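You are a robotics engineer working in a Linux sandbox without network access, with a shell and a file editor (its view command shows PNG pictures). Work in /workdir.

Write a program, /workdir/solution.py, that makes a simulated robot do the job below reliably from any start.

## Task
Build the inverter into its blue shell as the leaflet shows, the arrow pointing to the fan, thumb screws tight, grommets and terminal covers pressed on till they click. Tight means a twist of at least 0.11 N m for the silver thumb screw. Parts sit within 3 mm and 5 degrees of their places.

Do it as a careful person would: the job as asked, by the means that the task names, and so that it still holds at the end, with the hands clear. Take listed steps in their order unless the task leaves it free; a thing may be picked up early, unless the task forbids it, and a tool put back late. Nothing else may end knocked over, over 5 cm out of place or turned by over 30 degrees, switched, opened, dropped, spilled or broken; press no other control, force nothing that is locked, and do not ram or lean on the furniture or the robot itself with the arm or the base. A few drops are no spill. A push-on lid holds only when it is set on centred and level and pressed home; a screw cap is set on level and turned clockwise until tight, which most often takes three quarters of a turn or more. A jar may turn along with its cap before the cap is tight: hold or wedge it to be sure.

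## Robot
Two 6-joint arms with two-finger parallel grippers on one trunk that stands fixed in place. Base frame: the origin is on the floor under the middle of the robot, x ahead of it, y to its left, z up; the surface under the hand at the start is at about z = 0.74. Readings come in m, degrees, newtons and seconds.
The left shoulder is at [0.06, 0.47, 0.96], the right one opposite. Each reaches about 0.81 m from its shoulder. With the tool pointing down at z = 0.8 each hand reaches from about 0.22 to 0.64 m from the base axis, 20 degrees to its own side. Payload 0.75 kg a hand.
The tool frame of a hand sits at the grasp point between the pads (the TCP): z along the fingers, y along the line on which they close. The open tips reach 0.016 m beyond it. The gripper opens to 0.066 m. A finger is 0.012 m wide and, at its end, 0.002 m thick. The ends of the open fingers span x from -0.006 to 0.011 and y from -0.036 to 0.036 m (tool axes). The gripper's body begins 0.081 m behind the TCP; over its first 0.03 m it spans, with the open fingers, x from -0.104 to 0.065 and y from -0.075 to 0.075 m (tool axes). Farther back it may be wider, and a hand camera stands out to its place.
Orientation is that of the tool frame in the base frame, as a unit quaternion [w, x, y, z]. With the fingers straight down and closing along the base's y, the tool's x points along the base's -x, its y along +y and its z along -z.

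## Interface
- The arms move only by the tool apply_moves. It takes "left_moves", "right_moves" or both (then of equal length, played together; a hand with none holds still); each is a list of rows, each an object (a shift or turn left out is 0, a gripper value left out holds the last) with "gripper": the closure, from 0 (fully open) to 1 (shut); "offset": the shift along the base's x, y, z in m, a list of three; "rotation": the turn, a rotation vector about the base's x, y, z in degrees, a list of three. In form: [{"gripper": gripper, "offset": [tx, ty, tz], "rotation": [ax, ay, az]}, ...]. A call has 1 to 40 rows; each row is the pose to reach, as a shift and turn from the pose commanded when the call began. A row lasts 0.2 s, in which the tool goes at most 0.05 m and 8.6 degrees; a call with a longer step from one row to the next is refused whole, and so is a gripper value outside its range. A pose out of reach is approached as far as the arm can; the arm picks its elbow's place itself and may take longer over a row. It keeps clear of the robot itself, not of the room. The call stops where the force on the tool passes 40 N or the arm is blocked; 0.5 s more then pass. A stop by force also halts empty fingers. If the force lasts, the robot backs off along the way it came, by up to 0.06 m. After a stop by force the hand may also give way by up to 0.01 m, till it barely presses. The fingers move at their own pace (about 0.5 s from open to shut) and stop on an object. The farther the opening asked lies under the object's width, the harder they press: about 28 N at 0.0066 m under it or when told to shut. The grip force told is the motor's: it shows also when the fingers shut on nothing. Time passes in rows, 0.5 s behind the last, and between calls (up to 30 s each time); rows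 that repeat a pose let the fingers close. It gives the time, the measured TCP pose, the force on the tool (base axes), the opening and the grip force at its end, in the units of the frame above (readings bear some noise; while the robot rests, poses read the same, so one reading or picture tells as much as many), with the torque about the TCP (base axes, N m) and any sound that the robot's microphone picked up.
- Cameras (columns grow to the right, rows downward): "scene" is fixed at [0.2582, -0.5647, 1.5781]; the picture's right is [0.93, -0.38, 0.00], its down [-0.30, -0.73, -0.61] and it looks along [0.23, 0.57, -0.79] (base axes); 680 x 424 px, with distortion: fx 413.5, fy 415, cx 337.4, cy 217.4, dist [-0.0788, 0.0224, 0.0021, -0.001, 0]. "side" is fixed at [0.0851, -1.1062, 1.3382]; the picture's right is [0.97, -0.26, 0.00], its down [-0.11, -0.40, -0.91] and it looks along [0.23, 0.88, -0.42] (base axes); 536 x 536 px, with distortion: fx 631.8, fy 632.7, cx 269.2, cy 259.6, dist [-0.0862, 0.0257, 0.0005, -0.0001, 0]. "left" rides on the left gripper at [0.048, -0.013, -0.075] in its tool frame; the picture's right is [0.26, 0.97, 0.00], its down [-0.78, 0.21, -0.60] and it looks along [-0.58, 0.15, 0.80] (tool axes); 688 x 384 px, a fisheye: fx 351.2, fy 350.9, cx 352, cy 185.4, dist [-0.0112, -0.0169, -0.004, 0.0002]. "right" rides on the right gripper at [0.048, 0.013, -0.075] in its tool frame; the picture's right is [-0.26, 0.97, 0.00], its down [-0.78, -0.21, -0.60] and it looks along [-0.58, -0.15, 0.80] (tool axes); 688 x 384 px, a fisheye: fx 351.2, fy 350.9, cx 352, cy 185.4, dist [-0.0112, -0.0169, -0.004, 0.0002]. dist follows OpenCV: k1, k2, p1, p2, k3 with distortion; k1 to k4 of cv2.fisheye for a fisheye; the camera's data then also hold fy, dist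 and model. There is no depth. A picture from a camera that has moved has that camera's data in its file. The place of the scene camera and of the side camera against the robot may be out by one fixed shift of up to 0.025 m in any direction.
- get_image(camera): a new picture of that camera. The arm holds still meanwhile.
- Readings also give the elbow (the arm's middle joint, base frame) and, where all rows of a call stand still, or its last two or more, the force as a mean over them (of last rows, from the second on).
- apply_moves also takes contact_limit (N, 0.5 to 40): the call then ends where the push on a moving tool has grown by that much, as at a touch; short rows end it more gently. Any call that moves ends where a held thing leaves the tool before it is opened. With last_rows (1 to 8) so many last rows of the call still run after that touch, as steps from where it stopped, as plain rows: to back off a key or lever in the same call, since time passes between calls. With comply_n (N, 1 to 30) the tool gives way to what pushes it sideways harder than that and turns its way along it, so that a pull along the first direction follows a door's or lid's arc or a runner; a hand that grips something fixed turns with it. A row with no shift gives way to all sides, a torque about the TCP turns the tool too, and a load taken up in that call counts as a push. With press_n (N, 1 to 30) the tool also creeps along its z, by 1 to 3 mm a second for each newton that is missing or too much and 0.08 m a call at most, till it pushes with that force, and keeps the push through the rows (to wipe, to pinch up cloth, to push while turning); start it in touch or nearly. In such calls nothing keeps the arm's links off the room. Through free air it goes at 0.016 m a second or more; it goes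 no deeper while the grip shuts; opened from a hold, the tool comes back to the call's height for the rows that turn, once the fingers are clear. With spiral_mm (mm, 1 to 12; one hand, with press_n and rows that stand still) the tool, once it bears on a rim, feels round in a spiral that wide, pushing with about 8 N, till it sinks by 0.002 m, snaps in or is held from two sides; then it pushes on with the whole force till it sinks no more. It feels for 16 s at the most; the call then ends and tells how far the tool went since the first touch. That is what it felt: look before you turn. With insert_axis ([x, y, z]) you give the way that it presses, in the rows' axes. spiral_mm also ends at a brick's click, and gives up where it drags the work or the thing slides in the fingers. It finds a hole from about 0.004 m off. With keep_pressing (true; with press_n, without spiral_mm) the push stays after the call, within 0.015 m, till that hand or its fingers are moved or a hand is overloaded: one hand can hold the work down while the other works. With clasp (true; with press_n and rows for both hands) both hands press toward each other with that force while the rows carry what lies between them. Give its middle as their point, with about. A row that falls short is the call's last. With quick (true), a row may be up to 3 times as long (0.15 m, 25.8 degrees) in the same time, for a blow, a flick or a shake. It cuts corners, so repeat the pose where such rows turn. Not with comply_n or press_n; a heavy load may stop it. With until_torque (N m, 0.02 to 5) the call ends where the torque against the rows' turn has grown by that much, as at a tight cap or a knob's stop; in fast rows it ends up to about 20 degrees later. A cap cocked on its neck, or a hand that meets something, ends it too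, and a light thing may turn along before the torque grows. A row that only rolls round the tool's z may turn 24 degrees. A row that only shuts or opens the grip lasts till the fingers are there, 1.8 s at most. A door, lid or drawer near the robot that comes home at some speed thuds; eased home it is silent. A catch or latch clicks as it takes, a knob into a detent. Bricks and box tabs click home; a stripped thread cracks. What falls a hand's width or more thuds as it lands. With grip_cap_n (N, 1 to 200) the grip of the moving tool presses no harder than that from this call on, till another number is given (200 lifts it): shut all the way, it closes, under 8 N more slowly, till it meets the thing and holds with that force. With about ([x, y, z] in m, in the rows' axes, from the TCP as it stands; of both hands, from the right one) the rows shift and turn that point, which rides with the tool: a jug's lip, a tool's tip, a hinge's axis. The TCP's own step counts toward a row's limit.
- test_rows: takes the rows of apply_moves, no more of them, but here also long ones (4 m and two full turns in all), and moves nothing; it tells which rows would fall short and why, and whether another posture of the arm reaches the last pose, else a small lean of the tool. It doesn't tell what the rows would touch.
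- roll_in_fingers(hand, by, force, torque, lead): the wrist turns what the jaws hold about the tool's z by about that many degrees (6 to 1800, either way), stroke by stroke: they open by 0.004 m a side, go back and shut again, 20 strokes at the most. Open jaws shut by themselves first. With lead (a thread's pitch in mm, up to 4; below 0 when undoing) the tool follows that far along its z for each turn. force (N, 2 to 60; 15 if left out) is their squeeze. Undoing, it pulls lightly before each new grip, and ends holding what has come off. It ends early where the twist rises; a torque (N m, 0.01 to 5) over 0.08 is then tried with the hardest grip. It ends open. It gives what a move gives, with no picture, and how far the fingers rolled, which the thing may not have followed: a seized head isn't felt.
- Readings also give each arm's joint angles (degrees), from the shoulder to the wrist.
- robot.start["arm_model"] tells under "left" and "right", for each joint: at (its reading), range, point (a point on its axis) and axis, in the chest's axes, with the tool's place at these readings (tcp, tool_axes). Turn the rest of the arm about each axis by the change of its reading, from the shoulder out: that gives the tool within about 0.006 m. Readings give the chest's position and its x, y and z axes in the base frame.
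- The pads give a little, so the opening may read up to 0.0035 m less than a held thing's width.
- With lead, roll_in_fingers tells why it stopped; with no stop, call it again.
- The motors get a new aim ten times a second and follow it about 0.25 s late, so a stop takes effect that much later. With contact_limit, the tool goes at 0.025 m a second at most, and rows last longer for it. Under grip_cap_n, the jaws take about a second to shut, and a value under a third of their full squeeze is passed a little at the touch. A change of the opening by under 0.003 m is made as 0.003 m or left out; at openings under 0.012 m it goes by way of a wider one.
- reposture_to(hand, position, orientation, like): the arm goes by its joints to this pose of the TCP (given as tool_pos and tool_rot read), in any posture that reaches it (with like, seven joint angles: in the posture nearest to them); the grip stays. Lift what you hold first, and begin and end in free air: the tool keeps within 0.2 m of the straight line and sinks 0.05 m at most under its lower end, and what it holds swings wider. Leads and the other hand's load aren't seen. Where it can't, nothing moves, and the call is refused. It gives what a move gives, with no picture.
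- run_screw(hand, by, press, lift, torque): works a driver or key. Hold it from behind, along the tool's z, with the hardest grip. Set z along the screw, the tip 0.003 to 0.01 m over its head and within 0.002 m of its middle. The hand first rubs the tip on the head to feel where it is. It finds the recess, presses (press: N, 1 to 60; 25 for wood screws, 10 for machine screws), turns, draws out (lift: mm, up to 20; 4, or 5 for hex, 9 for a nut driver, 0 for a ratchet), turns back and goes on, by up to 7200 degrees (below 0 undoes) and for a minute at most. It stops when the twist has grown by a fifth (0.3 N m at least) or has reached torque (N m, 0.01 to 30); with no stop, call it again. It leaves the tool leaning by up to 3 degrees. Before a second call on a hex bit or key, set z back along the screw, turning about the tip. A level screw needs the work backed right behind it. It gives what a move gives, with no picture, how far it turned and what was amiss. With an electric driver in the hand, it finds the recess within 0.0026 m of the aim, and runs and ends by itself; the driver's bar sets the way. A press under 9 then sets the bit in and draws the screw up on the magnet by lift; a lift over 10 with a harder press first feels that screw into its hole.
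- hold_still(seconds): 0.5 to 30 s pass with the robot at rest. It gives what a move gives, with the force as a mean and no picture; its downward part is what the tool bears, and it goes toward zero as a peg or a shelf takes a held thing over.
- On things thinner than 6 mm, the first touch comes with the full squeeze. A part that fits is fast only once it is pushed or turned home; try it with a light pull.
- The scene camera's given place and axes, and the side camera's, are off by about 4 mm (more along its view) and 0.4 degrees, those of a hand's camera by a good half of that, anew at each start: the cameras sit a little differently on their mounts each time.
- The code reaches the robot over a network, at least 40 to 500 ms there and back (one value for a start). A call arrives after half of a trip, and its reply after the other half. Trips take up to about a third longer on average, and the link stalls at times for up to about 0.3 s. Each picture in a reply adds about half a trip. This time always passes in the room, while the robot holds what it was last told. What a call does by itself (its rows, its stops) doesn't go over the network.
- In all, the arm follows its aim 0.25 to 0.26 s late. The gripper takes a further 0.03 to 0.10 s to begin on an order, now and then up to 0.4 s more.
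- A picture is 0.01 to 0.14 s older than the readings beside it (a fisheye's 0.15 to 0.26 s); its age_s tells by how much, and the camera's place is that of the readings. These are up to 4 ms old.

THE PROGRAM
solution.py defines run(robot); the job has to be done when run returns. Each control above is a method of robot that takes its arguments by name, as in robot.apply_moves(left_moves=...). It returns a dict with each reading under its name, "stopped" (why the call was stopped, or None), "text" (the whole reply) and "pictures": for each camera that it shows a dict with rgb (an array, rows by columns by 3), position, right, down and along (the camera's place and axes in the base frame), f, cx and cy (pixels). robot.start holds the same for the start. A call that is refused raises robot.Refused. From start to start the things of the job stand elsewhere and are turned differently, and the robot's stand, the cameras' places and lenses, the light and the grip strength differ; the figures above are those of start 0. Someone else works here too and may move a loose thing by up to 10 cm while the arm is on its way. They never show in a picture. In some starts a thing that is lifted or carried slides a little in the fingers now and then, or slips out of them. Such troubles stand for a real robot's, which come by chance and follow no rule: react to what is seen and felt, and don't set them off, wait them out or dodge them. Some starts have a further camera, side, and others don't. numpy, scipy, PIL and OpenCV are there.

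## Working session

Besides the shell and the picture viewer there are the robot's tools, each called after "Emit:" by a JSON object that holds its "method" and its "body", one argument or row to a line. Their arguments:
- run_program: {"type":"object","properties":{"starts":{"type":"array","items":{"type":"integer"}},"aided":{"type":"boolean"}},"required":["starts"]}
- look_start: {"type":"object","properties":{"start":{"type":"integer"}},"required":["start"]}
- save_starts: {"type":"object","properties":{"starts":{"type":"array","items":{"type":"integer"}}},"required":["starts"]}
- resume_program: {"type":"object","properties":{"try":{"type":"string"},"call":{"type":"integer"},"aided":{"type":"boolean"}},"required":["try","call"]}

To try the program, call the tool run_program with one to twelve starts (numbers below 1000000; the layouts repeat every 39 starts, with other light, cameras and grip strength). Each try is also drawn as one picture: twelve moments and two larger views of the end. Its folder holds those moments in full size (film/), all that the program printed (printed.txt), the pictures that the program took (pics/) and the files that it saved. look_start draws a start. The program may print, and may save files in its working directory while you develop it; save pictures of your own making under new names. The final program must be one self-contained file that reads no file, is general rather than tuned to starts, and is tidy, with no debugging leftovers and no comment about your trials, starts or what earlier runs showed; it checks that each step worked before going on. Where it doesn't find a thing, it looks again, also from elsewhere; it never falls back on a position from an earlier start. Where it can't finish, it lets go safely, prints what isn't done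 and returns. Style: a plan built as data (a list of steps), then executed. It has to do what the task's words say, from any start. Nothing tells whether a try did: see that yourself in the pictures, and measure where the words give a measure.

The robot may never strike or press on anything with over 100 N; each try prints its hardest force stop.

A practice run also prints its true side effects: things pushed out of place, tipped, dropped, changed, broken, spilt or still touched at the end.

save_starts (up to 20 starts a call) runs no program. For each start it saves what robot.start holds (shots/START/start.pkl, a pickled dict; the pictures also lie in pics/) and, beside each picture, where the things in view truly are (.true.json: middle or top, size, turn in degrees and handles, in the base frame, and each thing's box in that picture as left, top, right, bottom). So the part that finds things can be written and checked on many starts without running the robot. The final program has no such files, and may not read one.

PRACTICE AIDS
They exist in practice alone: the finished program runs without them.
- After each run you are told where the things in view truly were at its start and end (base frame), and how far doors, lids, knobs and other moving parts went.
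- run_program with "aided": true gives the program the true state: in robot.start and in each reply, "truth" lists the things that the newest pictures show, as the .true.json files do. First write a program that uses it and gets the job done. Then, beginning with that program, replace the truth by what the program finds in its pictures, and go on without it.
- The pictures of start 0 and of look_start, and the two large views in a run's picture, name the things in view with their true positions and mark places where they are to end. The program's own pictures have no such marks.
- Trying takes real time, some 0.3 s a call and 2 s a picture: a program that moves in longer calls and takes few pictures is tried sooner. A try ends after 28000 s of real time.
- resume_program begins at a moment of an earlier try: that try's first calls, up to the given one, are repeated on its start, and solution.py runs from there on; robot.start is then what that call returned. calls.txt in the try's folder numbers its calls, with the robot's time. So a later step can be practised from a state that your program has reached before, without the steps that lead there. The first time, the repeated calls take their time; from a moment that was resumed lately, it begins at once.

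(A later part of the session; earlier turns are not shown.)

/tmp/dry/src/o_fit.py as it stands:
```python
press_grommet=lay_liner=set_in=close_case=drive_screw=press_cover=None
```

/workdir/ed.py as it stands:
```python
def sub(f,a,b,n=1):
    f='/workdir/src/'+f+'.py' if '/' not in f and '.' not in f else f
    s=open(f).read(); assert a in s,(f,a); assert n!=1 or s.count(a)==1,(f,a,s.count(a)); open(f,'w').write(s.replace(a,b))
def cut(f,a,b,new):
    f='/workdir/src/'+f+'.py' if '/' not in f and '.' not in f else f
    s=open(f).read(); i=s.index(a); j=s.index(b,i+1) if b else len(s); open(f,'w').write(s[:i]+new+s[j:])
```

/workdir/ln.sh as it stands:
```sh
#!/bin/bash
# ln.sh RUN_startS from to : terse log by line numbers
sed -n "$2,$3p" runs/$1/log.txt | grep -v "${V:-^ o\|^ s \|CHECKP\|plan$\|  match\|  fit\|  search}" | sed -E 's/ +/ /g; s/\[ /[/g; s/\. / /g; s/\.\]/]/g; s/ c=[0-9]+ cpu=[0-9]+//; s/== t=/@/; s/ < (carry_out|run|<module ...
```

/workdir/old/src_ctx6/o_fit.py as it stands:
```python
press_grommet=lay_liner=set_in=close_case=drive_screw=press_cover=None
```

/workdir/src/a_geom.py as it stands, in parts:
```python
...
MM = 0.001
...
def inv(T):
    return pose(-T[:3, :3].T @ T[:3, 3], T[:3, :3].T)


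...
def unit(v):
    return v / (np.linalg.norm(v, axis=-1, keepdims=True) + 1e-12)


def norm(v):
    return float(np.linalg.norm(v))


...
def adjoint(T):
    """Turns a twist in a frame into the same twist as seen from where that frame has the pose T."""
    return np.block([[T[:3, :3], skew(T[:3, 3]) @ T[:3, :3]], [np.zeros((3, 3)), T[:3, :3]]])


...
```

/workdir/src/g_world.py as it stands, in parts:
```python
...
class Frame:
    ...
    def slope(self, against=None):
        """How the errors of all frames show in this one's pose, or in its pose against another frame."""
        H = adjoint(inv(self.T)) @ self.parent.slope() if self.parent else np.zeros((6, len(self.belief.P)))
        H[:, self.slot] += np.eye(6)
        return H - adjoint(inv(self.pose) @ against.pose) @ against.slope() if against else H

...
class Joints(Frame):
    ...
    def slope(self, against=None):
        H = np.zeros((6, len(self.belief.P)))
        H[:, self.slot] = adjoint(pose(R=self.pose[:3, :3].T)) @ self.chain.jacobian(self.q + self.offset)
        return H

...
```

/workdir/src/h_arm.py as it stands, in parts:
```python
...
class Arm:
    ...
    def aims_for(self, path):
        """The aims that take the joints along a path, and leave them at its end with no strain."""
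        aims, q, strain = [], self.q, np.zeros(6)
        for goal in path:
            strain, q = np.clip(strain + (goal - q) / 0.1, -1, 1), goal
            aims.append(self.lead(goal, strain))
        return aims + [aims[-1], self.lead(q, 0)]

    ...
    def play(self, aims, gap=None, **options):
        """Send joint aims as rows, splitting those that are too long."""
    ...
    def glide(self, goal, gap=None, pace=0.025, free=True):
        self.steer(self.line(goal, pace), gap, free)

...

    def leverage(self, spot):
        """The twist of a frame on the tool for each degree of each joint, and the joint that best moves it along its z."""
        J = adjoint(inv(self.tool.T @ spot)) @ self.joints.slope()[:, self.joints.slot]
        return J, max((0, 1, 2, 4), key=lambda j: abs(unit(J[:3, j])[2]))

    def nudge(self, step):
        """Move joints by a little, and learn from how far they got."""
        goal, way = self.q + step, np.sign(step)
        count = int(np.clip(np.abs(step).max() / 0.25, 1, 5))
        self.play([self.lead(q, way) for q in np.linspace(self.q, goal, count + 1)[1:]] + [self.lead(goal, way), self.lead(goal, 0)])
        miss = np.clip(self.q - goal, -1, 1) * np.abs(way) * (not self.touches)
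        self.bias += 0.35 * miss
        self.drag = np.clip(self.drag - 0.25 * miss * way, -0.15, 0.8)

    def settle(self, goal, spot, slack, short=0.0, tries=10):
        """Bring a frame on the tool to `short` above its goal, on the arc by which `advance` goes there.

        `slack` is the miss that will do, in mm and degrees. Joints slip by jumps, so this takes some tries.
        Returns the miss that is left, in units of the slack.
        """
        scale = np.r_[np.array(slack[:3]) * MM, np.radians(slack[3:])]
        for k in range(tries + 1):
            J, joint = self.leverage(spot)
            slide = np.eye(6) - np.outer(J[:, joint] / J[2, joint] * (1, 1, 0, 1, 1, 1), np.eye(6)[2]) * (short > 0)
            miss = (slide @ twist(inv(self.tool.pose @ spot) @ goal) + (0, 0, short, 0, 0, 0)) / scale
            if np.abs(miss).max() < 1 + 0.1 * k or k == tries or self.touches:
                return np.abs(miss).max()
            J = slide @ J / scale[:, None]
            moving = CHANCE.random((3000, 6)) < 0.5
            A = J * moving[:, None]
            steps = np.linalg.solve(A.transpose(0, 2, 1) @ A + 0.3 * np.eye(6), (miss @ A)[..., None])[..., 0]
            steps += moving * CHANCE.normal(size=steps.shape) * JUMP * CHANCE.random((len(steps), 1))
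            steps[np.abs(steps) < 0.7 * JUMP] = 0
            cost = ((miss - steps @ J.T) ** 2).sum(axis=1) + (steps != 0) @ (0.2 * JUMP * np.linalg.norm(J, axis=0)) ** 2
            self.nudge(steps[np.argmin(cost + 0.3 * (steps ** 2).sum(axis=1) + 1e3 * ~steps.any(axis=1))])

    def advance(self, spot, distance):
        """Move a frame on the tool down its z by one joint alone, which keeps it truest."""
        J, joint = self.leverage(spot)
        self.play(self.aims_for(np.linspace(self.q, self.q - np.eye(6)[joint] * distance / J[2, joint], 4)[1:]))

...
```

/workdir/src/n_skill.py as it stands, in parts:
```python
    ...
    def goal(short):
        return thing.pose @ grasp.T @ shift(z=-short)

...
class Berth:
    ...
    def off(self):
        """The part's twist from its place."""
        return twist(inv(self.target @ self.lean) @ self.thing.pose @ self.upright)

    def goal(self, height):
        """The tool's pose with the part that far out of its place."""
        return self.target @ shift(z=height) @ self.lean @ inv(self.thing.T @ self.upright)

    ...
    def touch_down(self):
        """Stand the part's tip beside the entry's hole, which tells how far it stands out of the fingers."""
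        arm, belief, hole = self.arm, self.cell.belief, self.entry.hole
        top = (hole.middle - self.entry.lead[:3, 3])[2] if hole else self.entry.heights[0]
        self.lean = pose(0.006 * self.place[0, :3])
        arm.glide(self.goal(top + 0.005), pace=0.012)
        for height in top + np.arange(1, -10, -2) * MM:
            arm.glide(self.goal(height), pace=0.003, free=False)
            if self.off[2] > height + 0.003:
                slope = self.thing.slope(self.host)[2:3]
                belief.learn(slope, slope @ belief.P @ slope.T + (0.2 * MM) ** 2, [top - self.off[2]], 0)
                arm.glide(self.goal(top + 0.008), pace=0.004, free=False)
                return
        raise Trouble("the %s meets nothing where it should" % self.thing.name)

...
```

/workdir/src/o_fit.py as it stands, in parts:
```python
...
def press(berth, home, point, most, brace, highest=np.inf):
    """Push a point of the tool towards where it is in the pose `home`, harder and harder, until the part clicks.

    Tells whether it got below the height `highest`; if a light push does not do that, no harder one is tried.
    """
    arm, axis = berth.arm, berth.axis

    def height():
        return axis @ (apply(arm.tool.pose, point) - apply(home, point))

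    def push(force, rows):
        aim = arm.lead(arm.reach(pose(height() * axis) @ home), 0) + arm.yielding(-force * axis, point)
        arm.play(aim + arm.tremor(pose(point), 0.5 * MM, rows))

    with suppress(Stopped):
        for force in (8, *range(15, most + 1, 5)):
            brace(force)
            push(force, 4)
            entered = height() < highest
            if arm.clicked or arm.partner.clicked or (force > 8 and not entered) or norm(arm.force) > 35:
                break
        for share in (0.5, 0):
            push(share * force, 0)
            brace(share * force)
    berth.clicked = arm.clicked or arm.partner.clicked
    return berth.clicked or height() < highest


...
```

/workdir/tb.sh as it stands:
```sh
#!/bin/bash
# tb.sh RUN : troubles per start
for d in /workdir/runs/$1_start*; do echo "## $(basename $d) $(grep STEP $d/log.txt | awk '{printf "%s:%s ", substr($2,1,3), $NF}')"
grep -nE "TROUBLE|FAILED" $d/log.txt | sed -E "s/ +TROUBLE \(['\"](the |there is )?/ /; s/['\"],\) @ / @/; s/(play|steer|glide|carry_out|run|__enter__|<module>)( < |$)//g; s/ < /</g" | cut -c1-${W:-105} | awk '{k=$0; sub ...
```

View /workdir/v/see.png

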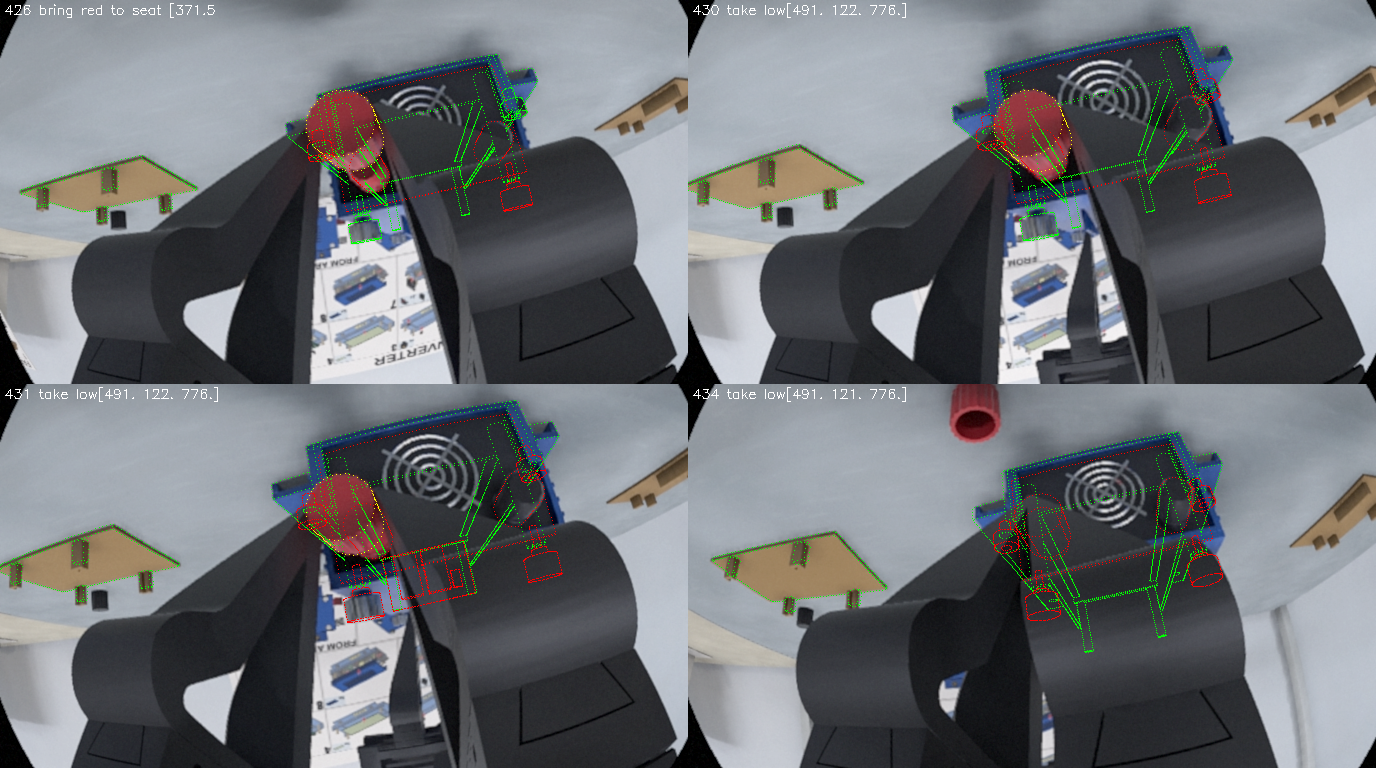

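```bash
cd /workdir && cat > /tmp/x.py <<'E'
from ed import *
cut('src/h_arm.py','    def leverage(self, spot):','    def nudge(self, step):','''    def leverage(self, spot):
        """The twist of a frame on the tool for each degree of each joint, and the degrees that take it a metre along its z.

        One joint alone keeps it truest. A second one joins in only where the first would lead it too far aside.
        """
        J = adjoint(inv(self.tool.T @ spot)) @ self.joints.slope()[:, self.joints.slot]
        way = np.eye(6)[max((0, 1, 2, 4), key=lambda j: abs(unit(J[:3, j])[2]))]
        if abs(unit(J[:3] @ way)[2]) < 0.8:
            pairs = (J[:3] * np.isin(range(6), pair) for pair in itertools.combinations(range(5), 2))
            way = max((np.linalg.solve(A.T @ A + MM ** 2 * np.eye(6), A[2]) for A in pairs), key=J[2].dot)
        return J, way / (J[2] @ way)

''')
sub('src/h_arm.py','''            J, joint = self.leverage(spot)
            slide = np.eye(6) - np.outer(J[:, joint] / J[2, joint] * (1, 1, 0, 1, 1, 1), np.eye(6)[2]) * (short > 0)''','''            J, way = self.leverage(spot)
            slide = np.eye(6) - np.outer(J @ way * (1, 1, 0, 1, 1, 1), np.eye(6)[2]) * (short > 0)''')
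sub('src/h_arm.py','''        """Move a frame on the tool down its z by one joint alone, which keeps it truest."""
        J, joint = self.leverage(spot)
        self.play(self.aims_for(np.linspace(self.q, self.q - np.eye(6)[joint] * distance / J[2, joint], 4)[1:]))''','''        """Move a frame on the tool a little way down its z."""
        self.play(self.aims_for(np.linspace(self.q, self.q - self.leverage(spot)[1] * distance, 4)[1:]))''')
sub('src/o_fit.py','''            entered = height() < highest
            if arm.clicked or arm.partner.clicked or (force > 8 and not entered) or norm(arm.force) > 35:''','''            astray = height() < -0.009 or force > 8 and height() > highest
            if arm.clicked or arm.partner.clicked or astray or norm(arm.force) > 35:''')
E
PYTHONPATH=$PYTHONPATH:. python /tmp/x.py; grep -n "leverage" src/*.py exp/hook.py mock.py; cat src/i_cell.py | sed -n 60,203p
```

```text
src/h_arm.py:169:    def leverage(self, spot):
src/h_arm.py:198:            J, way = self.leverage(spot)
src/h_arm.py:214:        self.play(self.aims_for(np.linspace(self.q, self.q - self.leverage(spot)[1] * distance, 4)[1:]))
src/h_arm.py:239:        lever, beats = np.linalg.norm(self.leverage(spot)[0][:3], axis=0), 2 * np.pi * (np.arange(rows) + 0.5)
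        self.bench = Frame(self.belief, None, np.eye(4), doubt(0, 0))
        self.arms = [Arm(robot, side, self.belief) for side in ("left", "right")]
        self.arms[0].partner, self.arms[1].partner = self.arms[::-1]
        self.bounds, self.attempt = [], None

    def add(self, kind):
        self.things.append(Thing(self.belief, kind))
        return self.things[-1]

    def all(self, kind):
        return [t for t in self.things if t.kind is kind]

    def one(self, kind):
        return self.all(kind)[0]

    @property
    def unsure(self):
        """Whether something tall stands in an unknown place."""
        return any(thing.lost and thing.shape.high[2] > 0.04 for thing in self.things)

    def riders(self, thing):
        """A thing and all that is built into it."""
        return [thing] + [r for t in self.things if t.parent is thing for r in self.riders(t)]

    def scenery(self, without=()):
        """The shapes and poses of all that a hand may run into. What has been built in is taken to be just in its seat."""
        things = [(t.shape, t.pose if t.seat is None else self.one(LOWER).pose @ t.seat) for t in self.things if t not in without]
        return [(shape, T) for shape, T in things if T[2, 3] > 0] + self.bounds[1:] + [(DECK, np.eye(4))]

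    # ---- looking

    def observe(self, arm, *doubted, only=None):
        """Take a picture and measure the things near the hand in it. The load and the `doubted` may have shifted."""
        view = arm.take(arm.picture())
        self.measure_in(view, only or self.things, doubted)
        return view

    def measure_in(self, view, things, doubted=()):
        eye, load = view.frame.pose[:3, 3], view.arm.load
        view.fits, view.missed = {}, {}
        for thing in sorted(things, key=lambda t: (t is not load, t not in doubted, -t.shape.radius)):
            ray, size = thing.middle - eye, thing.shape.radius
            if thing.watched and norm(ray) < 0.3 + size and angle_between(ray, view.T[:3, 2]) < 60 + np.degrees(size / norm(ray)):
                jolt = carried(inv(thing.T), SLIP) if thing is load else thing.play() if thing in doubted or thing.kind is LOWER else None
                least = thing.kind.least + (0.15 if jolt is None and thing.kind.small else 0)
                screens = self.screening(thing, eye)
                aspects = [(thing.shape, screens, least)]
                if thing.kind.face and angle_between(-ray, thing.pose[:3, 2]) < 50:
                    whole = thing is not load and (thing.kind is not SCREW or thing.rest is not None and thing.rest.lying)
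                    aspects = [(thing.kind.face, screens + [(view.fingers, view.arm.tool.pose)], 0.5)] + aspects * whole
                for aspect in aspects:
                    fit, believed = measure(view, thing, *aspect, jolt=jolt)
                    if believed:
                        break
                (view.fits if believed else view.missed)[thing] = fit

    def screening(self, thing, eye):
        """The things that may stand between the eye and this one."""
        ray, screens = thing.middle - eye, []
        for other in self.things:
            to = other.middle - eye
            aside = norm(to - ray * np.clip(to @ ray / (ray @ ray), 0, 1))
            if other is not thing and other.watched and aside < other.shape.radius + thing.shape.radius:
                screens.append((other.shape, other.pose))
        return screens

    def look_at(self, target, distance, *doubted, unlike=None, arms=None):
        """Observe a point from the easiest free place; with `unlike`, from another side than in that picture."""
        options = []
        for arm in arms or self.arms:
            eyes = pose(target) @ GAZES @ shift(z=-distance)
            T = eyes @ turn(X, -10) @ inv(arm.camera.T)
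            q = arm.joints_for_all(T)
            cost = effort(arm, T) + (np.arccos(-GAZES[:, 2, 2]) / 0.44) ** 2 + (((q - arm.q) / (200, 200, 200, 90, 200, 200)) ** 2).sum(axis=1)
            cost += arm.busy * 1e3 + (self.bounds == []) * 1e3 * np.maximum(0, T[:, 0, 3] - 0.57)
            if unlike is not None:
                cost += 4 * np.maximum(0, 1 - np.linalg.norm(eyes[:, :3, 3] - unlike.T[:3, 3], axis=1) / (0.7 * distance))
            options += [(cost[k], arm, T[k]) for k in np.argsort(cost)[:150] if cost[k] < 100]
        safe = 0.07 if self.unsure else 0.035
        for _, arm, T in sorted(options, key=lambda option: option[0]):
            if headroom(hand(FINGER_TRAVEL), T) > safe and room(hand(FINGER_TRAVEL), T, self.scenery(), 0.02) > 0.015:
                self.travel(arm, T, None if arm.load else FINGER_TRAVEL)
                return self.observe(arm, *doubted)
        raise Blind("there is no place to look from")

    # ---- moving

    def route(self, arm, goal, gap, lowest):
        """Joints by which the hand and its load get to a goal through free air, crossing no lower than `lowest`."""
        other = arm.partner
        scenery = self.scenery(self.riders(arm.load) if arm.load else ()) + [(shape, other.tool.pose) for shape, _ in hand(other.gap)]
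        pieces = hand(max(gap, arm.gap)) + ([(arm.load.shape, arm.load.T)] if arm.load else [])

        def room_at(q):
            T = arm.pose_at(q)
            return room(pieces, T, scenery, min(0.02, headroom(pieces, T)))

        def raised(q, height):
            T = arm.pose_at(q)
            inward = unit((arm.chain.shoulder - T[:3, 3]) * (1, 1, 0))
            tries = (arm.joints_for(pose(height * (Z + k * inward)) @ T) for k in ((0.8, 0.4, 0) if q[2] < 55 else (0, 0.4, 0.8, -0.6)))
            return next((r for r in tries if r is not None and room_at(r) > min(0.012, room_at(q))), q)

        start, best = arm.q, (-1.0, None)
        ends = room_at(start), room_at(goal)
        tops = [arm.pose_at(q)[2, 3] for q in (start, goal)]
        for level, via in [(z, []) for z in (0, 0.83, 0.86, 0.89, 0.93, 0.98) if z >= lowest] + [(z, [EASY]) for z in (0.9, 1.0)]:
            stops = [raised(q, level - z) if level > z + 0.01 else q for q, z in zip((start, goal), tops)]
            between = [np.r_[(start + goal)[0] / 2, q[1:3] - 15, q[3:5], (start + goal)[5] / 2] for q in via]
            path = spaced(arm, [start, stops[0]] + between + [stops[1], goal])
            worst = 1.0
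            for k, q in enumerate(path[:-1]):
                need = min(0.015, ends[0] + 0.002 * k, ends[1] + 0.002 * (len(path) - 2 - k)) - MM
                worst = min(worst, room_at(q) - need)
                if worst < best[0]:
                    break
            if worst >= 0:
                return path
            best = max(best, (worst, path), key=lambda pair: pair[0])
        if best[0] < -0.008:
            raise Trouble("the %s hand has no free way" % arm.side)
        return best[1]

    def travel(self, arm, T, gap=None):
        """Take a hand to a pose, round all that is known to be in the way."""
        goal = arm.reach(T)
        if not arm.partner.busy:
            self.park(arm.partner)
        self.go(arm, goal, gap)

    def go(self, arm, goal, gap=None):
        """Far out, the joints' friction may pass for a blow. So a stopped hand tries once more, higher up and closer in."""
        load = arm.load
        for last, lowest in enumerate((0.86 * self.unsure, 0.89)):
            arm.regain_aim()
            try:
                return arm.steer(self.route(arm, goal, gap or arm.gap, lowest), gap)
            except Stopped:
                if last or arm.load is not load:
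                    raise

    def park(self, arm):
        if np.abs(arm.q - PARKED)[:5].max() > 5:
            self.go(arm, np.r_[PARKED[:5], arm.q[5] / 2])
```

```bash
cd /workdir && grep -h "^  press 60" runs/03[5-9]*/log.txt runs/04*/log.txt | awk '{print $(NF-3), $NF}' | awk -F'[: ]' '$2<-3{printf "%s%s ",$2,substr($3,1,1)}'; echo; grep -h "^  press 25" runs/03[5-9]*/log.txt runs/04*/log.txt | awk '{print $(NF-3), $NF}' | awk -F'[: ]' '$2<-3{printf "%s%s ",$2,substr($3,1,1)}'; echo; W=150 ./tb.sh 040 | sed -n 1,70p
```

```text
-4.6T -5.1F -3.2T -6.7T -25.6F -7.1T 
## 040_start12 gro:853 lin:914 cir:1150 the:1240 fan:1307 out:1729 upp:1894 thu:3536 red:3618 bla:3697 
210: grommet is not where it was @sight<close_in<pick<shift_part<fetch<
504: lower shell is not where it was @sight<slide<stand_case<
506: right hand was stopped in row 4 (right hand): the force on the tool passed its limit at 40 N (the readings are from after the stop); the commande
509: right hand was stopped in row 5 (right hand): the force on the tool passed its limit at 40 N (the readings are from after the stop); the commande
553: thumb screw lies otherwise than it seemed @close_in<pick<shift_part<set_aside<set_aside<stand_case
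560: thumb screw is not where it was @sight<close_in<pick<shift_part<set_aside<stand_case
829: right hand was stopped in row 2 (right hand): the held thing left the tool; the commanded pose is now the measured one @relax<wind<tighten<
931: left hand was stopped in row 7 (left hand): the held thing left the tool; the commanded pose is now the measured one @wind<tighten<
1071: left hand was stopped in row 9 (left hand): the held thing left the tool; the commanded pose is now the measured one @wind<tighten<
1081: left hand was stopped in row 8 (left hand): the held thing left the tool; the commanded pose is now the measured one @wind<tighten<
1085: fingers did not shut on the thumb screw @take_head<tighten<_run_code
1093: left hand was stopped in row 6 (left hand): the held thing left the tool; the commanded pose is now the measured one @wind<tighten<
## 040_start14 gro:962 lin:1037 cir:1105 the:1214 fan:1288 out:1453 upp:1589 thu:3018 red:3238 bla:3492 
586: right hand was stopped in row 9 (right hand): the held thing left the tool; the commanded pose is now the measured one @wind<tighten<
590: fingers did not shut on the thumb screw @take_head<tighten<_run_code
748: fingers did not shut on the thumb screw as they should @close_in<pick<shift_part<fetch<
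756: thumb screw is not where it was @sight<close_in<pick<shift_part<fetch<
804: thumb screw is nowhere to be seen @find_lost<_run_code<_run_module_as_main +856 +904
905:FAILED thumb screw enough
## 040_start21 gro:811 lin:867 cir:1166 the:1216 fan:1286 out:1562 upp:1837 thu:3645 red:4446 bla:4446 
269: grommet has not clicked @press_home<_run_code<_run_module_as_main
551: upper shell does not sit right @check_fit<true_lid<_run_code<_run_module_as_main
781: left hand was stopped in row 5 (left hand): the held thing left the tool; the commanded pose is now the measured one @wind<tighten<
876: right hand was stopped in row 9 (right hand): the held thing left the tool; the commanded pose is now the measured one @wind<tighten<
880: fingers did not shut on the thumb screw @take_head<tighten<_run_code
997: left hand was stopped in row 20 (left hand): the held thing left the tool; the commanded pose is now the measured one @wind<tighten<
1023: no way to bring the red cover @fetch<_run_code<_run_module_as_main +1037
1183: right hand was stopped in row 3 (right hand): the force on the tool passed its limit at 40 N (the readings are from after the stop); the command
1192: red cover is not where it was @sight<poke<press_home<
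1257: right hand was kept back by the robot's own limits @spy<push<press<push_on<
1260: left hand was kept back by the robot's own limits @draw_back<steadied<__exit__<push_on<
1267:FAILED red cover enough
1274: no way to bring the black cover @fetch<_run_code<_run_module_as_main
1290:FAILED black cover enough
## 040_start25 gro:610 lin:662 cir:758 the:793 fan:864 out:1027 upp:1162 thu:2424 red:2526 bla:3058 
546: right hand was stopped in row 10 (right hand): the held thing left the tool; the commanded pose is now the measured one @wind<tighten<
878: right hand was stopped in row 3 (right hand): the force on the tool passed its limit at 42 N (the readings are from after the stop); the commande
883: lower shell lies otherwise than it seemed @close_in<steadied<poke<press_home<
892: black cover is not where it was @sight<poke<press_home< +960
983: right hand cannot hold the case @steadied<push_on<_run_code<_run_module_as_main
## 040_start29 gro:926 lin:979 cir:1064 the:2822 fan:2911 out:4551 
170: left hand was stopped in row 13 (left hand): the force on the tool passed its limit at 40 N (the readings are from after the stop); the commanded
174: left hand was stopped in row 8 (left hand): the force on the tool passed its limit at 40 N (the readings are from after the stop); the commanded 
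199: left hand was stopped in row 7 (left hand): the force on the tool passed its limit at 40 N (the readings are from after the stop); the commanded 
203: left hand was stopped in row 13 (left hand): the force on the tool passed its limit at 40 N (the readings are from after the stop); the commanded
206: a place is out of the left arm's reach @reach<line<enter<work_in<insert<put_down<put_back
227: left hand was stopped in row 6 (left hand): the arm was blocked; the commanded pose is now the measured one @go<travel<approach<insert<put_down<s
231: left hand was stopped in row 6 (left hand): the force on the tool passed its limit at 40 N (the readings are from after the stop); the commanded 
287: left hand was stopped in row 3 (left hand): the force on the tool passed its limit at 41 N (the readings are from after the stop); the commanded 
417: no way to bring the thermal pad @fetch<_run_code<_run_module_as_main +589 +604 +659
676: lower shell lies otherwise than it seemed @close_in<slide<stand_case<
853: no way to bring the thermal pad @fetch<_run_code<_run_module_as_main
854:FAILED thermal pad enough
939: outlet end does not go in @work_in<insert<set_in<_run_code<_run_module_as_main
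1102: outlet end is nowhere to be seen @put_down<put_back<clear_away<
1159: no way to bring the outlet end @fetch<_run_code<_run_module_as_main +1200 +1214 +1381 +1548
1549:FAILED outlet end enough
## 040_start3 gro:1468 lin:1624 cir:1749 the:1830 fan:1897 out:2734 upp:2989 thu:4435 red:4520 
160: right hand was stopped in row 4 (right hand): the force on the tool passed its limit at 40 N (the readings are from after the stop); the commande
212: grommet is not where it was @sight<poke<press_home<
354: grommet is nowhere to be seen @find_lost<_run_code<_run_module_as_main
520: grommet is not where it was @sight<close_in<pick<shift_part<set_aside<<genexpr><fetch +539 +558 +577
578:FAILED grommet enough
662: grommet is not where it was @sight<close_in<pick<shift_part<set_aside<set_aside<stand_case
800: a place is out of the right arm's reach @reach<rub<rub<sink<work_in<insert<set_in<
875: outlet end does not go in @work_in<insert<set_in<_run_code<_run_module_as_main
1020: outlet end is not where it was @sight<close_in<pick<fetch< +1077 +1093 +1134
1135:FAILED outlet end enough
1495: left hand was stopped in row 8 (left hand): the held thing left the tool; the commanded pose is now the measured one @wind<tighten<
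```

```bash
cd /workdir && cat > /tmp/x.py <<'E'
from ed import *
sub('src/o_fit.py','''            astray = height() < -0.009 or force > 8 and height() > highest
            if arm.clicked or arm.partner.clicked or astray or norm(arm.force) > 35:''','''            astray = height() < lowest or force > 8 and height() > highest
            if arm.clicked or arm.partner.clicked or astray or norm(arm.force) > 35:''')
sub('src/o_fit.py','''    Tells whether it got below the height `highest`; if a light push does not do that, no harder one is tried.
    """
    arm, axis = berth.arm, berth.axis
''','''    Tells whether it got below the height `highest`; if a light push does not do that, no harder one is tried.
    A part that gets far beyond its place has missed it.
    """
    arm, axis, lowest = berth.arm, berth.axis, -0.011
''')
sub('src/o_fit.py','''    return berth.clicked or height() < highest''','''    return berth.clicked or lowest < height() < highest''')
E
PYTHONPATH=$PYTHONPATH:. python /tmp/x.py; W=120 ./tb.sh 040 | sed -n '/start33/,$p'
```

```text
## 040_start33 gro:822 lin:890 cir:974 the:1061 fan:1129 out:1185 upp:1282 thu:2790 red:3637 bla:4046 
612: fingers did not shut on the thumb screw @take_head<tighten<_run_code
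620: right hand was stopped in row 11 (right hand): the held thing left the tool; the commanded pose is now the measured
808: left hand was stopped in row 12 (left hand): the held thing left the tool; the commanded pose is now the measured o
823: no way to bring the red cover @fetch<_run_code<_run_module_as_main +837 +851 +1020 +1055 +1150
1151:FAILED red cover enough
1156: no way to bring the black cover @fetch<_run_code<_run_module_as_main +1180 +1194 +1238 +1253 +1323
1324:FAILED black cover enough
## 040_start37 gro:618 lin:666 cir:899 the:1011 fan:1078 out:1929 upp:2698 thu:3223 red:3555 bla:4522 
503: no way to bring the outlet end @fetch<_run_code<_run_module_as_main +690
703: left hand was kept back by the robot's own limits @grip<slide<stand_case<
710: lower shell is not where it was @sight<close_in<slide<stand_case<
738: lower shell is not where it was @sight<slide<stand_case<
758: a place is out of the left arm's reach @reach<line<slide<stand_case<
759:FAILED outlet end enough
786: upper shell is not where it was @sight<close_in<pick<fetch<
837: a place is out of the right arm's reach @reach<line<enter<work_in<insert<set_in<
946: a place is out of the right arm's reach @reach<line<sink<work_in<insert<set_in<
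950: right hand was stopped in row 4 (right hand): the force on the tool passed its limit at 40 N (the readings are from +953
977: upper shell is not where it was @sight<close_in<pick<fetch<
1034: upper shell lies otherwise than it seemed @close_in<pick<fetch<
1041: upper shell is not where it was @sight<close_in<pick<fetch<
1042:FAILED upper shell enough
1072: hole for the thumb screw is not to be seen @aim<work_in<stand_screw< +1105
1136: thumb screw meets nothing where it should @touch_down<stand_screw<_run_code +1167
1200: hole for the thumb screw is not to be seen @aim<work_in<stand_screw< +1233
1234:FAILED thumb screw enough
1265: right hand cannot hold the case @steadied<push_on<_run_code<_run_module_as_main +1289 +1313 +1337 +1361 +1385
1386:FAILED red cover enough
1433: right hand cannot hold the case @steadied<push_on<_run_code<_run_module_as_main +1464 +1495 +1526
1732: no way to bring the black cover @fetch<_run_code<_run_module_as_main
1847: thumb screw does not go in @work_in<insert<put_down<shift_part<set_aside<stand_case<
1848:FAILED black cover enough
## 040_start7 gro:718 lin:779 cir:872 the:1011 fan:1065 out:1168 upp:1324 thu:2239 red:2475 bla:2573 
344: thermal pad lies otherwise than it seemed @close_in<pick<shift_part<fetch<
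464: right hand was stopped in row 5 (right hand): the held thing left the tool; the commanded pose is now the measured 
544: thumb screw is not in its hole @tighten<_run_code<_run_module_as_main
710: left hand was stopped in row 6 (left hand): the held thing left the tool; the commanded pose is now the measured on
716: left hand was stopped in row 2 (left hand): the held thing left the tool; the commanded pose is now the measured on
724: left hand was stopped in row 10 (left hand): the held thing left the tool; the commanded pose is now the measured o
728: fingers did not shut on the thumb screw @take_head<tighten<_run_code +734 +740 +746
747:FAILED thumb screw enough
778: no place to look from @look_at<inspect<find<seek<put_down<shift_part<set_aside<stand_case
```

```bash
cd /workdir && V="CHECKP\|plan$\|  match\|  fit\|  search" W=170 ./ln.sh 040_start7 520 548; echo; V="CHECKP\|plan$\|  match\|  fit\|  search" W=170 ./ln.sh 040_start7 706 736
```

```text
@1324 take scr1[220 118 747] y120 t90 left tilt 55 w 14.8 q [47.7 35.1 109.7 43.3 50.6 -134.5]
 o188 l scr1:0.63/0.5 low:0.91/0.3 strip:0.93/0.3 scr2:0.58/0.5 gro3:0.55/0.3 | out:0.28(40)
 o189 l scr1:0.75/0.7 low:0.90/0.5 strip:0.85/0.5 scr2:0.53/0.5 | gro1:0.42(24) gro3:0.43(89)
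 s n=1 left=0.90 [0.2 -0.9 0.6 0.2 -0.2 0 ]
 shut 13.2 [-0.2 -1.5 0.8 0 -0.1 -0.1] scr1[221 119 747] y-64 t90 true[227 118 747] y-60 t90
 o190 l scr1:0.94/0.8 low:0.88/0.2 strip:0.99/0.2 scr2:0.66/0.2 gro3:0.75/0.2 | 
 inhand 13.2 [-0.1 0.8 -1.1 -0.3 0 0 ]
@1351 bring scr1 to seat [331.2 58.5 809 ] q [37.9 54.8 66 47.7 87.1 52.5]
 o191 l scr1:1.00/0.3 low:0.93/0.8 strip:1.00/1.0 red:1.00/1.0 scr2:0.72/0.9 gro2:0.56/0.7 | gro1:0.00(19)
 touch [0.4 2.3 -4 ] scr1[331 63 824] y118 t1 true[339 59 832] y43 t1
 o192 l scr1:1.00/0.0 low:0.95/0.2 strip:1.00/0.2 red:1.00/0.1 scr2:0.79/0.4 gro2:0.58/0.2 | gro1:0.00(14)
 bore [0.6 0 ] expected [0.3 0.5] a23 d134
 aim [0.3 -0.5] inhand [0.4 3.2 -5.3 0 -0.1 0.1] scr1[331 55 825] y118 t0 true[340 55 830] y43 t1
 o193 l scr1:1.00/0.0 | 
 s n=9 left=1.72 [-0.7 -0.5 0.5 -0.8 0.6 1.5]
 o194 l scr1:1.00/0.0 | 
 s n=2 left=0.97 [-1.2 -0.5 2.9 -1.3 0.8 1.7]
 entered 0.0087 [-0.5 0.6 5.3 -1 0.3 1.8] F [3.4 -3.5 -0.8] gap 13.2
 o195 l scr1:1.00/0.0 | 
 rub 1 from 5.4 [-2 -0.1 5.3 0.1 0.5 0 ] F [-10.1 6.8 5.4] gap 13.2
 o196 l scr1:1.00/0.0 | 
 sunk True [-1.3 0.4 5.3 -0.1 0.2 0.2] F [3.9 -2.8 -0.2] gap 13.2
 o197 l low:0.69/2.6 strip:0.96/1.3 stand:0.80/2.4 | scr1:0.38(60)
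 TROUBLE (' is not in its hole',) @ tighten
 o198 r low:0.94/0.9 strip:0.99/0.4 fan:1.00/1.0 gro1:0.76/0.9 gro3:0.89/0.9 | gro0:0.43(42) gro2:0.40(43)
@1420 seek scr1
 o199 r low:0.95/0.3 strip:0.88/0.3 stand:0.87/0.6 gro1:0.75/0.3 gro3:0.89/0.4 | 

 o249 l low:0.89/1.4 strip:0.97/1.5 stand:0.60/1.3 scr2:0.70/1.4 | scr1:0.22(51) gro0:0.24(51)
 s n=4 left=1.12 [-0.4 -0.1 -0.7 -1 0.8 0.2]
 head [0.5 0.4 0.7] TO[-0.1 0 1.6] y-13 t0
 !! 2028.0 stopped in row 6 (left hand): the held thing left the tool
 TROUBLE ('the left hand was stopped in row 6 (left hand): the held thing left the tool',) @ play < wind < tighten
 wind 280 0.125 0.125 gap 0.0 F [1.8 -2.9 1.7]
 o250 l low:0.73/4.5 stand:0.83/0.2 scr2:0.68/9.6 | 
 s n=3 left=1.00 [-0.4 0.5 -0.3 0.2 -0.3 0.7]
 head [0.6 0.3 0.2] TO[-0.2 0.6 1.6] y-12 t0
 !! 2046.8 stopped in row 2 (left hand): the held thing left the tool
 TROUBLE ('the left hand was stopped in row 2 (left hand): the held thing left the tool',) @ play < relax < wind < tighten
 o251 r low:0.94/0.9 strip:1.00/0.8 fan:0.85/0.9 red:1.00/0.8 scr2:0.95/1.0 gro2:0.77/1.0 gro3:0.93/1.1 | gro0:0.44(45)
 o252 l scr2:0.85/1.1 low:0.91/0.9 strip:0.99/0.3 stand:0.75/0.9 scr1:0.68/0.5 gro0:0.71/1.0 | 
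 o253 l scr2:0.77/0.5 low:0.93/0.5 strip:0.99/0.6 stand:0.73/0.6 scr1:0.68/0.5 gro0:0.83/0.5 | 
 o254 l low:0.89/0.1 strip:0.99/0.2 stand:0.75/0.4 scr1:0.71/0.2 scr2:0.88/0.2 gro0:0.79/0.3 | 
 s n=6 left=2.50 [-0.9 -0.3 -1.5 -0.6 0.5 -0.3]
 head [0.6 -0.1 -0.3] TO[-0.2 0.6 1.6] y-31 t0
 !! 2094.3 stopped in row 10 (left hand): the held thing left the tool
 TROUBLE ('the left hand was stopped in row 10 (left hand): the held thing left the tool',) @ play < wind < tighten
 wind 279 0.130 0.125 gap 0.0 F [1.5 -2.2 0.7]
 o255 l stand:0.83/1.0 | low:0.00(32) scr2:0.15(60)
 s n=6 left=5.72 [2.9 1.8 -1.3 0.8 0.8 -0.1]
 TROUBLE ('the fingers did not shut on ',) @ take_head < tighten
 o256 r low:0.56/18.2 strip:1.00/0.5 red:1.00/0.4 | rack:0.30(53) fan:0.00(22) scr2:0.00(28) gro0:0.00(68) gro1:0.00(77) gro2:0.00(68)
 o257 l strip:0.99/0.5 stand:0.73/0.3 scr1:0.61/0.5 | scr2:0.00(60) low:0.21(130) gro0:0.00(70)
 o258 l strip:0.98/1.1 stand:0.76/1.1 scr1:0.58/1.1 | scr2:0.00(60) low:0.17(124)
 o259 l strip:0.99/0.8 stand:0.75/0.8 scr1:0.69/0.7 | low:0.22(123) scr2:0.00(60) gro0:0.00(63)
 s n=4 left=0.84 [0.4 -0.1 -0.1 -0.5 0.6 0 ]
 TROUBLE ('the fingers did not shut on ',) @ take_head < tighten
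 o260 r low:0.61/0.5 strip:1.00/0.6 | fan:0.00(23) scr2:0.00(60) gro0:0.00(44) gro2:0.00(44) gro3:0.00(70)
 o261 l strip:0.99/0.7 stand:0.75/0.4 scr1:0.64/0.6 | scr2:0.00(60) low:0.21(130) gro0:0.00(64)
```

```bash
cd /workdir && cat > /tmp/x.py <<'E'
from ed import *
sub('src/n_skill.py','''        for height in top + np.arange(1, -10, -2) * MM:
            arm.glide(self.goal(height), pace=0.003, free=False)
            if self.off[2] > height + 0.003:
''','''        last = np.inf
        for height in top + np.arange(1, -10, -2) * MM:
            arm.glide(self.goal(height), pace=0.003, free=False)
            sunk, last = last - self.off[2], self.off[2]
            if last > height + 0.003 and sunk < 0.0008:
''')
sub('src/n_skill.py','''[top - self.off[2]], 0)''','''[top - last], 0)''')
E
PYTHONPATH=$PYTHONPATH:. python /tmp/x.py; cat src/k_survey.py; grep -h "  touch" runs/040*/log.txt | awk -F'[][]' '{print $2}' | awk '{printf "%s ",$3}'
```

```text
# ---------------------------------------------------------------- looking over the bench

TOUR = [(0.28, 0.46), (0.28, 0.26), (0.28, 0.06), (0.47, 0.06), (0.47, 0.26), (0.47, 0.46), (0.65, 0.4), (0.65, 0.22), (0.63, 0.04)]
HOLDERS = {RACK: FAN, STAND: LINER}
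WHOLE_BENCH = (0.48, 0.0), (0.31, 0.58)


def calibrate(cell):
    """Find how each camera sits on its hand, and park the arms."""
    for arm in cell.arms:
        seen = arm.sight_fingers(cell.robot.start["pictures"][arm.side])
        arm.swing_to(PARKED)
        if not (seen or arm.sight_fingers(arm.picture())):
            raise Trouble("the %s camera does not show its fingers" % arm.side)


def tour(cell):
    """Pictures of the whole bench, from each hand over its own half."""
    views = []
    for arm, (x, y) in itertools.product(cell.arms, TOUR):
        with suppress(Blind):
            views.append(cell.look_at((x, -y * arm.chain.sense, TABLE), 0.25, arms=[arm]))
    return views


def revisit(cell, views, things):
    """Measure things in earlier pictures, which also tells better where those were taken from."""
    present = [arm.reply for arm in cell.arms]
    for view in views:
        view.arm.read(view.reply)
        cell.measure_in(view, things)
    for arm, reply in zip(cell.arms, present):
        arm.read(reply)
    for view in views:
        view.T = view.arm.chain.forward(view.q + view.arm.joints.offset) @ view.arm.camera.T


def supports(cell, kind):
    """The large things on which a kind of thing would show if it had fallen there."""
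    paint = kind.shape.paints[0]
    return [t for t in cell.things if not (t.lost or t.kind.small or paint in t.shape.paints)
            and (paint != "silver" or t.shape.paints[0] in ("blue", "wood")) or not t.watched]


def known(cell, kind, atop=False):
    """What is not to be mistaken for a kind of thing: all that has been found, but for what it may lie on, and what is round the bench."""
    holder = STRIP if kind.small else {LINER: STAND, PAD: STAND, FAN: RACK, OUTLET: RACK}.get(kind)
    beyond = [(shape, shift(x=-0.014) @ T) for shape, T in cell.bounds[:1] if kind not in (LOWER, UPPER)]
    return cell.scenery(supports(cell, kind) if atop else cell.all(holder))[:-1] + beyond


def oriented(views, thing, T):
    """A pose or its reverse, whichever the pictures show the thing's marks for; if they do not, as it was facing before."""
    def marks(T):
        places, half, paint = thing.kind.marks
        return sum(Chart(p, half * MM, MM).share(views, paint).mean() for p in apply(T, np.array(places) * MM)) + 0.02 * T[:3, 0] @ thing.facing

    return max(spins(T, 2), key=marks) if thing.kind.marks else T


def likeliest(views, shape, rests, spot, hidden, level):
    """The match for a thing whose paint does not tell how it lies. Of each rest's match and its reverse, the edges tell the true one."""
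    def cover(one):
        spread = carried(pose(R=one.T[:3, :3].T), doubt([2.5, 2.5, one.rest.rise], [one.rest.lean, one.rest.lean, 6]))
        return sum(fit_shape(view, shape, one.T, spread, (20, 14, 10, 6, 4, 2, 2)).cover for view in views) + one.score / 2

    found = list(filter(None, (match(views, shape, [rest], spot, hidden, level) for rest in rests)))
    reverses = [one._replace(T=pose(one.T[:3, 3], turn(Z, 180)[:3, :3] @ one.T[:3, :3])) for one in found if one.rest.lying]
    return max(found + reverses, key=cover, default=None)


def inspect(cell, thing, kind, spot, level):
    """Look closely whether a lost thing lies at a spot, and how; from another side too if one picture leaves doubt."""
    views, rests, strip = [], [*kind.rests, *kind.fallen * bool(thing.haunts)], cell.one(STRIP)
    vague = thing.kind is PAD or len(rests) > len(kind.rests)
    if thing.kind is SCREW and strip.shape.depth(apply(inv(strip.pose), [np.r_[spot[:2], TABLE + 0.007]]))[0] < 0:
        rests, level = SCREW.rests[1:], 0
    with suppress(Blind):
        while len(views) < 2:
            views.append(cell.look_at(spot, 0.14 + 0.8 * kind.shape.radius, unlike=views[0] if views else None))
            found = (likeliest if vague else match)(views, kind.shape, rests, spot, known(cell, thing.kind, level > 0), level)
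            if found is None or found.score < kind.sure or vague and len(views) == 1:
                continue
            thing.lie(oriented(views, thing, found.T), found.rest, 2, 10)
            if level or thing.haunts and not kind.small and thing.kind is not LOWER:
                thing.loosen(thing.leeway([0, 0, 4], [5, 5, 0]))
            cell.measure_in(views[-1], cell.riders(thing), [thing])
            doubtful = len(views) == 1 and found.score < 0.65
            if max([fit.cover for fit in views[-1].fits.values()], default=0) > kind.least + (0.3 if doubtful else 0.1):
                return
            thing.lose()
            thing.haunts.pop()


def find(cell, views, kind, centre, half):
    """Look for the lost things of a kind in an area of some pictures, then on top of other things. Tells whether all have been found."""
    lost = [t for t in cell.all(kind) if t.lost]
    whole = replace(kind, shape=joined(cell.riders(lost[0])), rests=kind.rests[:1] if kind is SCREW else kind.rests)
    for atop in (False, True):
        below = [(t.shape, t.pose) for t in supports(cell, kind) if atop]
        for found in search(views, whole, centre, half, known(cell, kind, atop), len(lost), below) if lost else ():
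            if lost and found.score > kind.sure / 2:
                inspect(cell, lost[0], whole, apply(found.T, kind.shape.middle), found.level)
                lost = [t for t in lost if t.lost]
    return not lost


def seek(cell, thing):
    """Find a lost thing again: near where it last was, or else anywhere on the bench. Tells whether it was found."""
    views = []
    for spot in [np.r_[haunt[:2], TABLE] for haunt in thing.haunts[:-3:-1]]:
        for k in range(2):
            with suppress(Blind):
                views.append(cell.look_at(spot, 0.26, unlike=views[-1] if k and views else None))
                if find(cell, views, thing.kind, spot, 0.13):
                    return True
    return find(cell, views + tour(cell), thing.kind, *WHOLE_BENCH)


def make_out(cell, views, thing):
    """Find a large thing in some pictures; a holder, under what it holds."""
    held = [t.middle for t in cell.all(HOLDERS.get(thing.kind))]
    for found in search(views, thing.kind, *((held[0], 0.08) if held else WHOLE_BENCH), known(cell, thing.kind))[:1]:
        if found.score > thing.kind.sure:
            T = min(spins(found.T, 2), key=lambda T: apply(inv(T), held[0])[1]) if held else oriented(views, thing, found.T)
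            thing.lie(T, found.rest, 10, 5)


def survey(cell):
    """Find all things: the large ones, by which the cameras are placed, then the small ones."""
    views = tour(cell)
    for kinds in ((LOWER, UPPER, LINER), (BOARD, FAN, OUTLET, RACK, STAND, STRIP)):
        cell.bounds = find_bounds(views)
        things = [cell.add(kind) for kind in kinds]
        for thing in filter(lambda thing: thing.lost, things * 2):
            make_out(cell, views, thing)
        revisit(cell, views, things)
        for thing in things:
            if not (thing.lost or thing.kind in HOLDERS or any(thing in view.fits for view in views)):
                thing.lose()
    for thing in filter(lambda thing: thing.lost, cell.things):
        with suppress(Trouble):
            if thing.kind in HOLDERS:
                make_out(cell, views, thing)
            elif not find(cell, views, thing.kind, *WHOLE_BENCH):
                seek(cell, thing)
    for kind in (PAD, RED_COVER, BLACK_COVER, GROMMET, SCREW):
        for _ in range(kind.count):
            cell.add(kind)
        with suppress(Trouble):
            find(cell, views, kind, *WHOLE_BENCH)
0.5 0.6 0.5 0.8 0.1 0.3 0.8 1.1 1.4 -0.5 0.2 0.9 0.4 0.1 0.5 -0.1 0.7 0.9 0.6 -0.5 0.5 -0.1 2.6 1.7 2.3 3.2 -4. 0.3 -2.3 
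```

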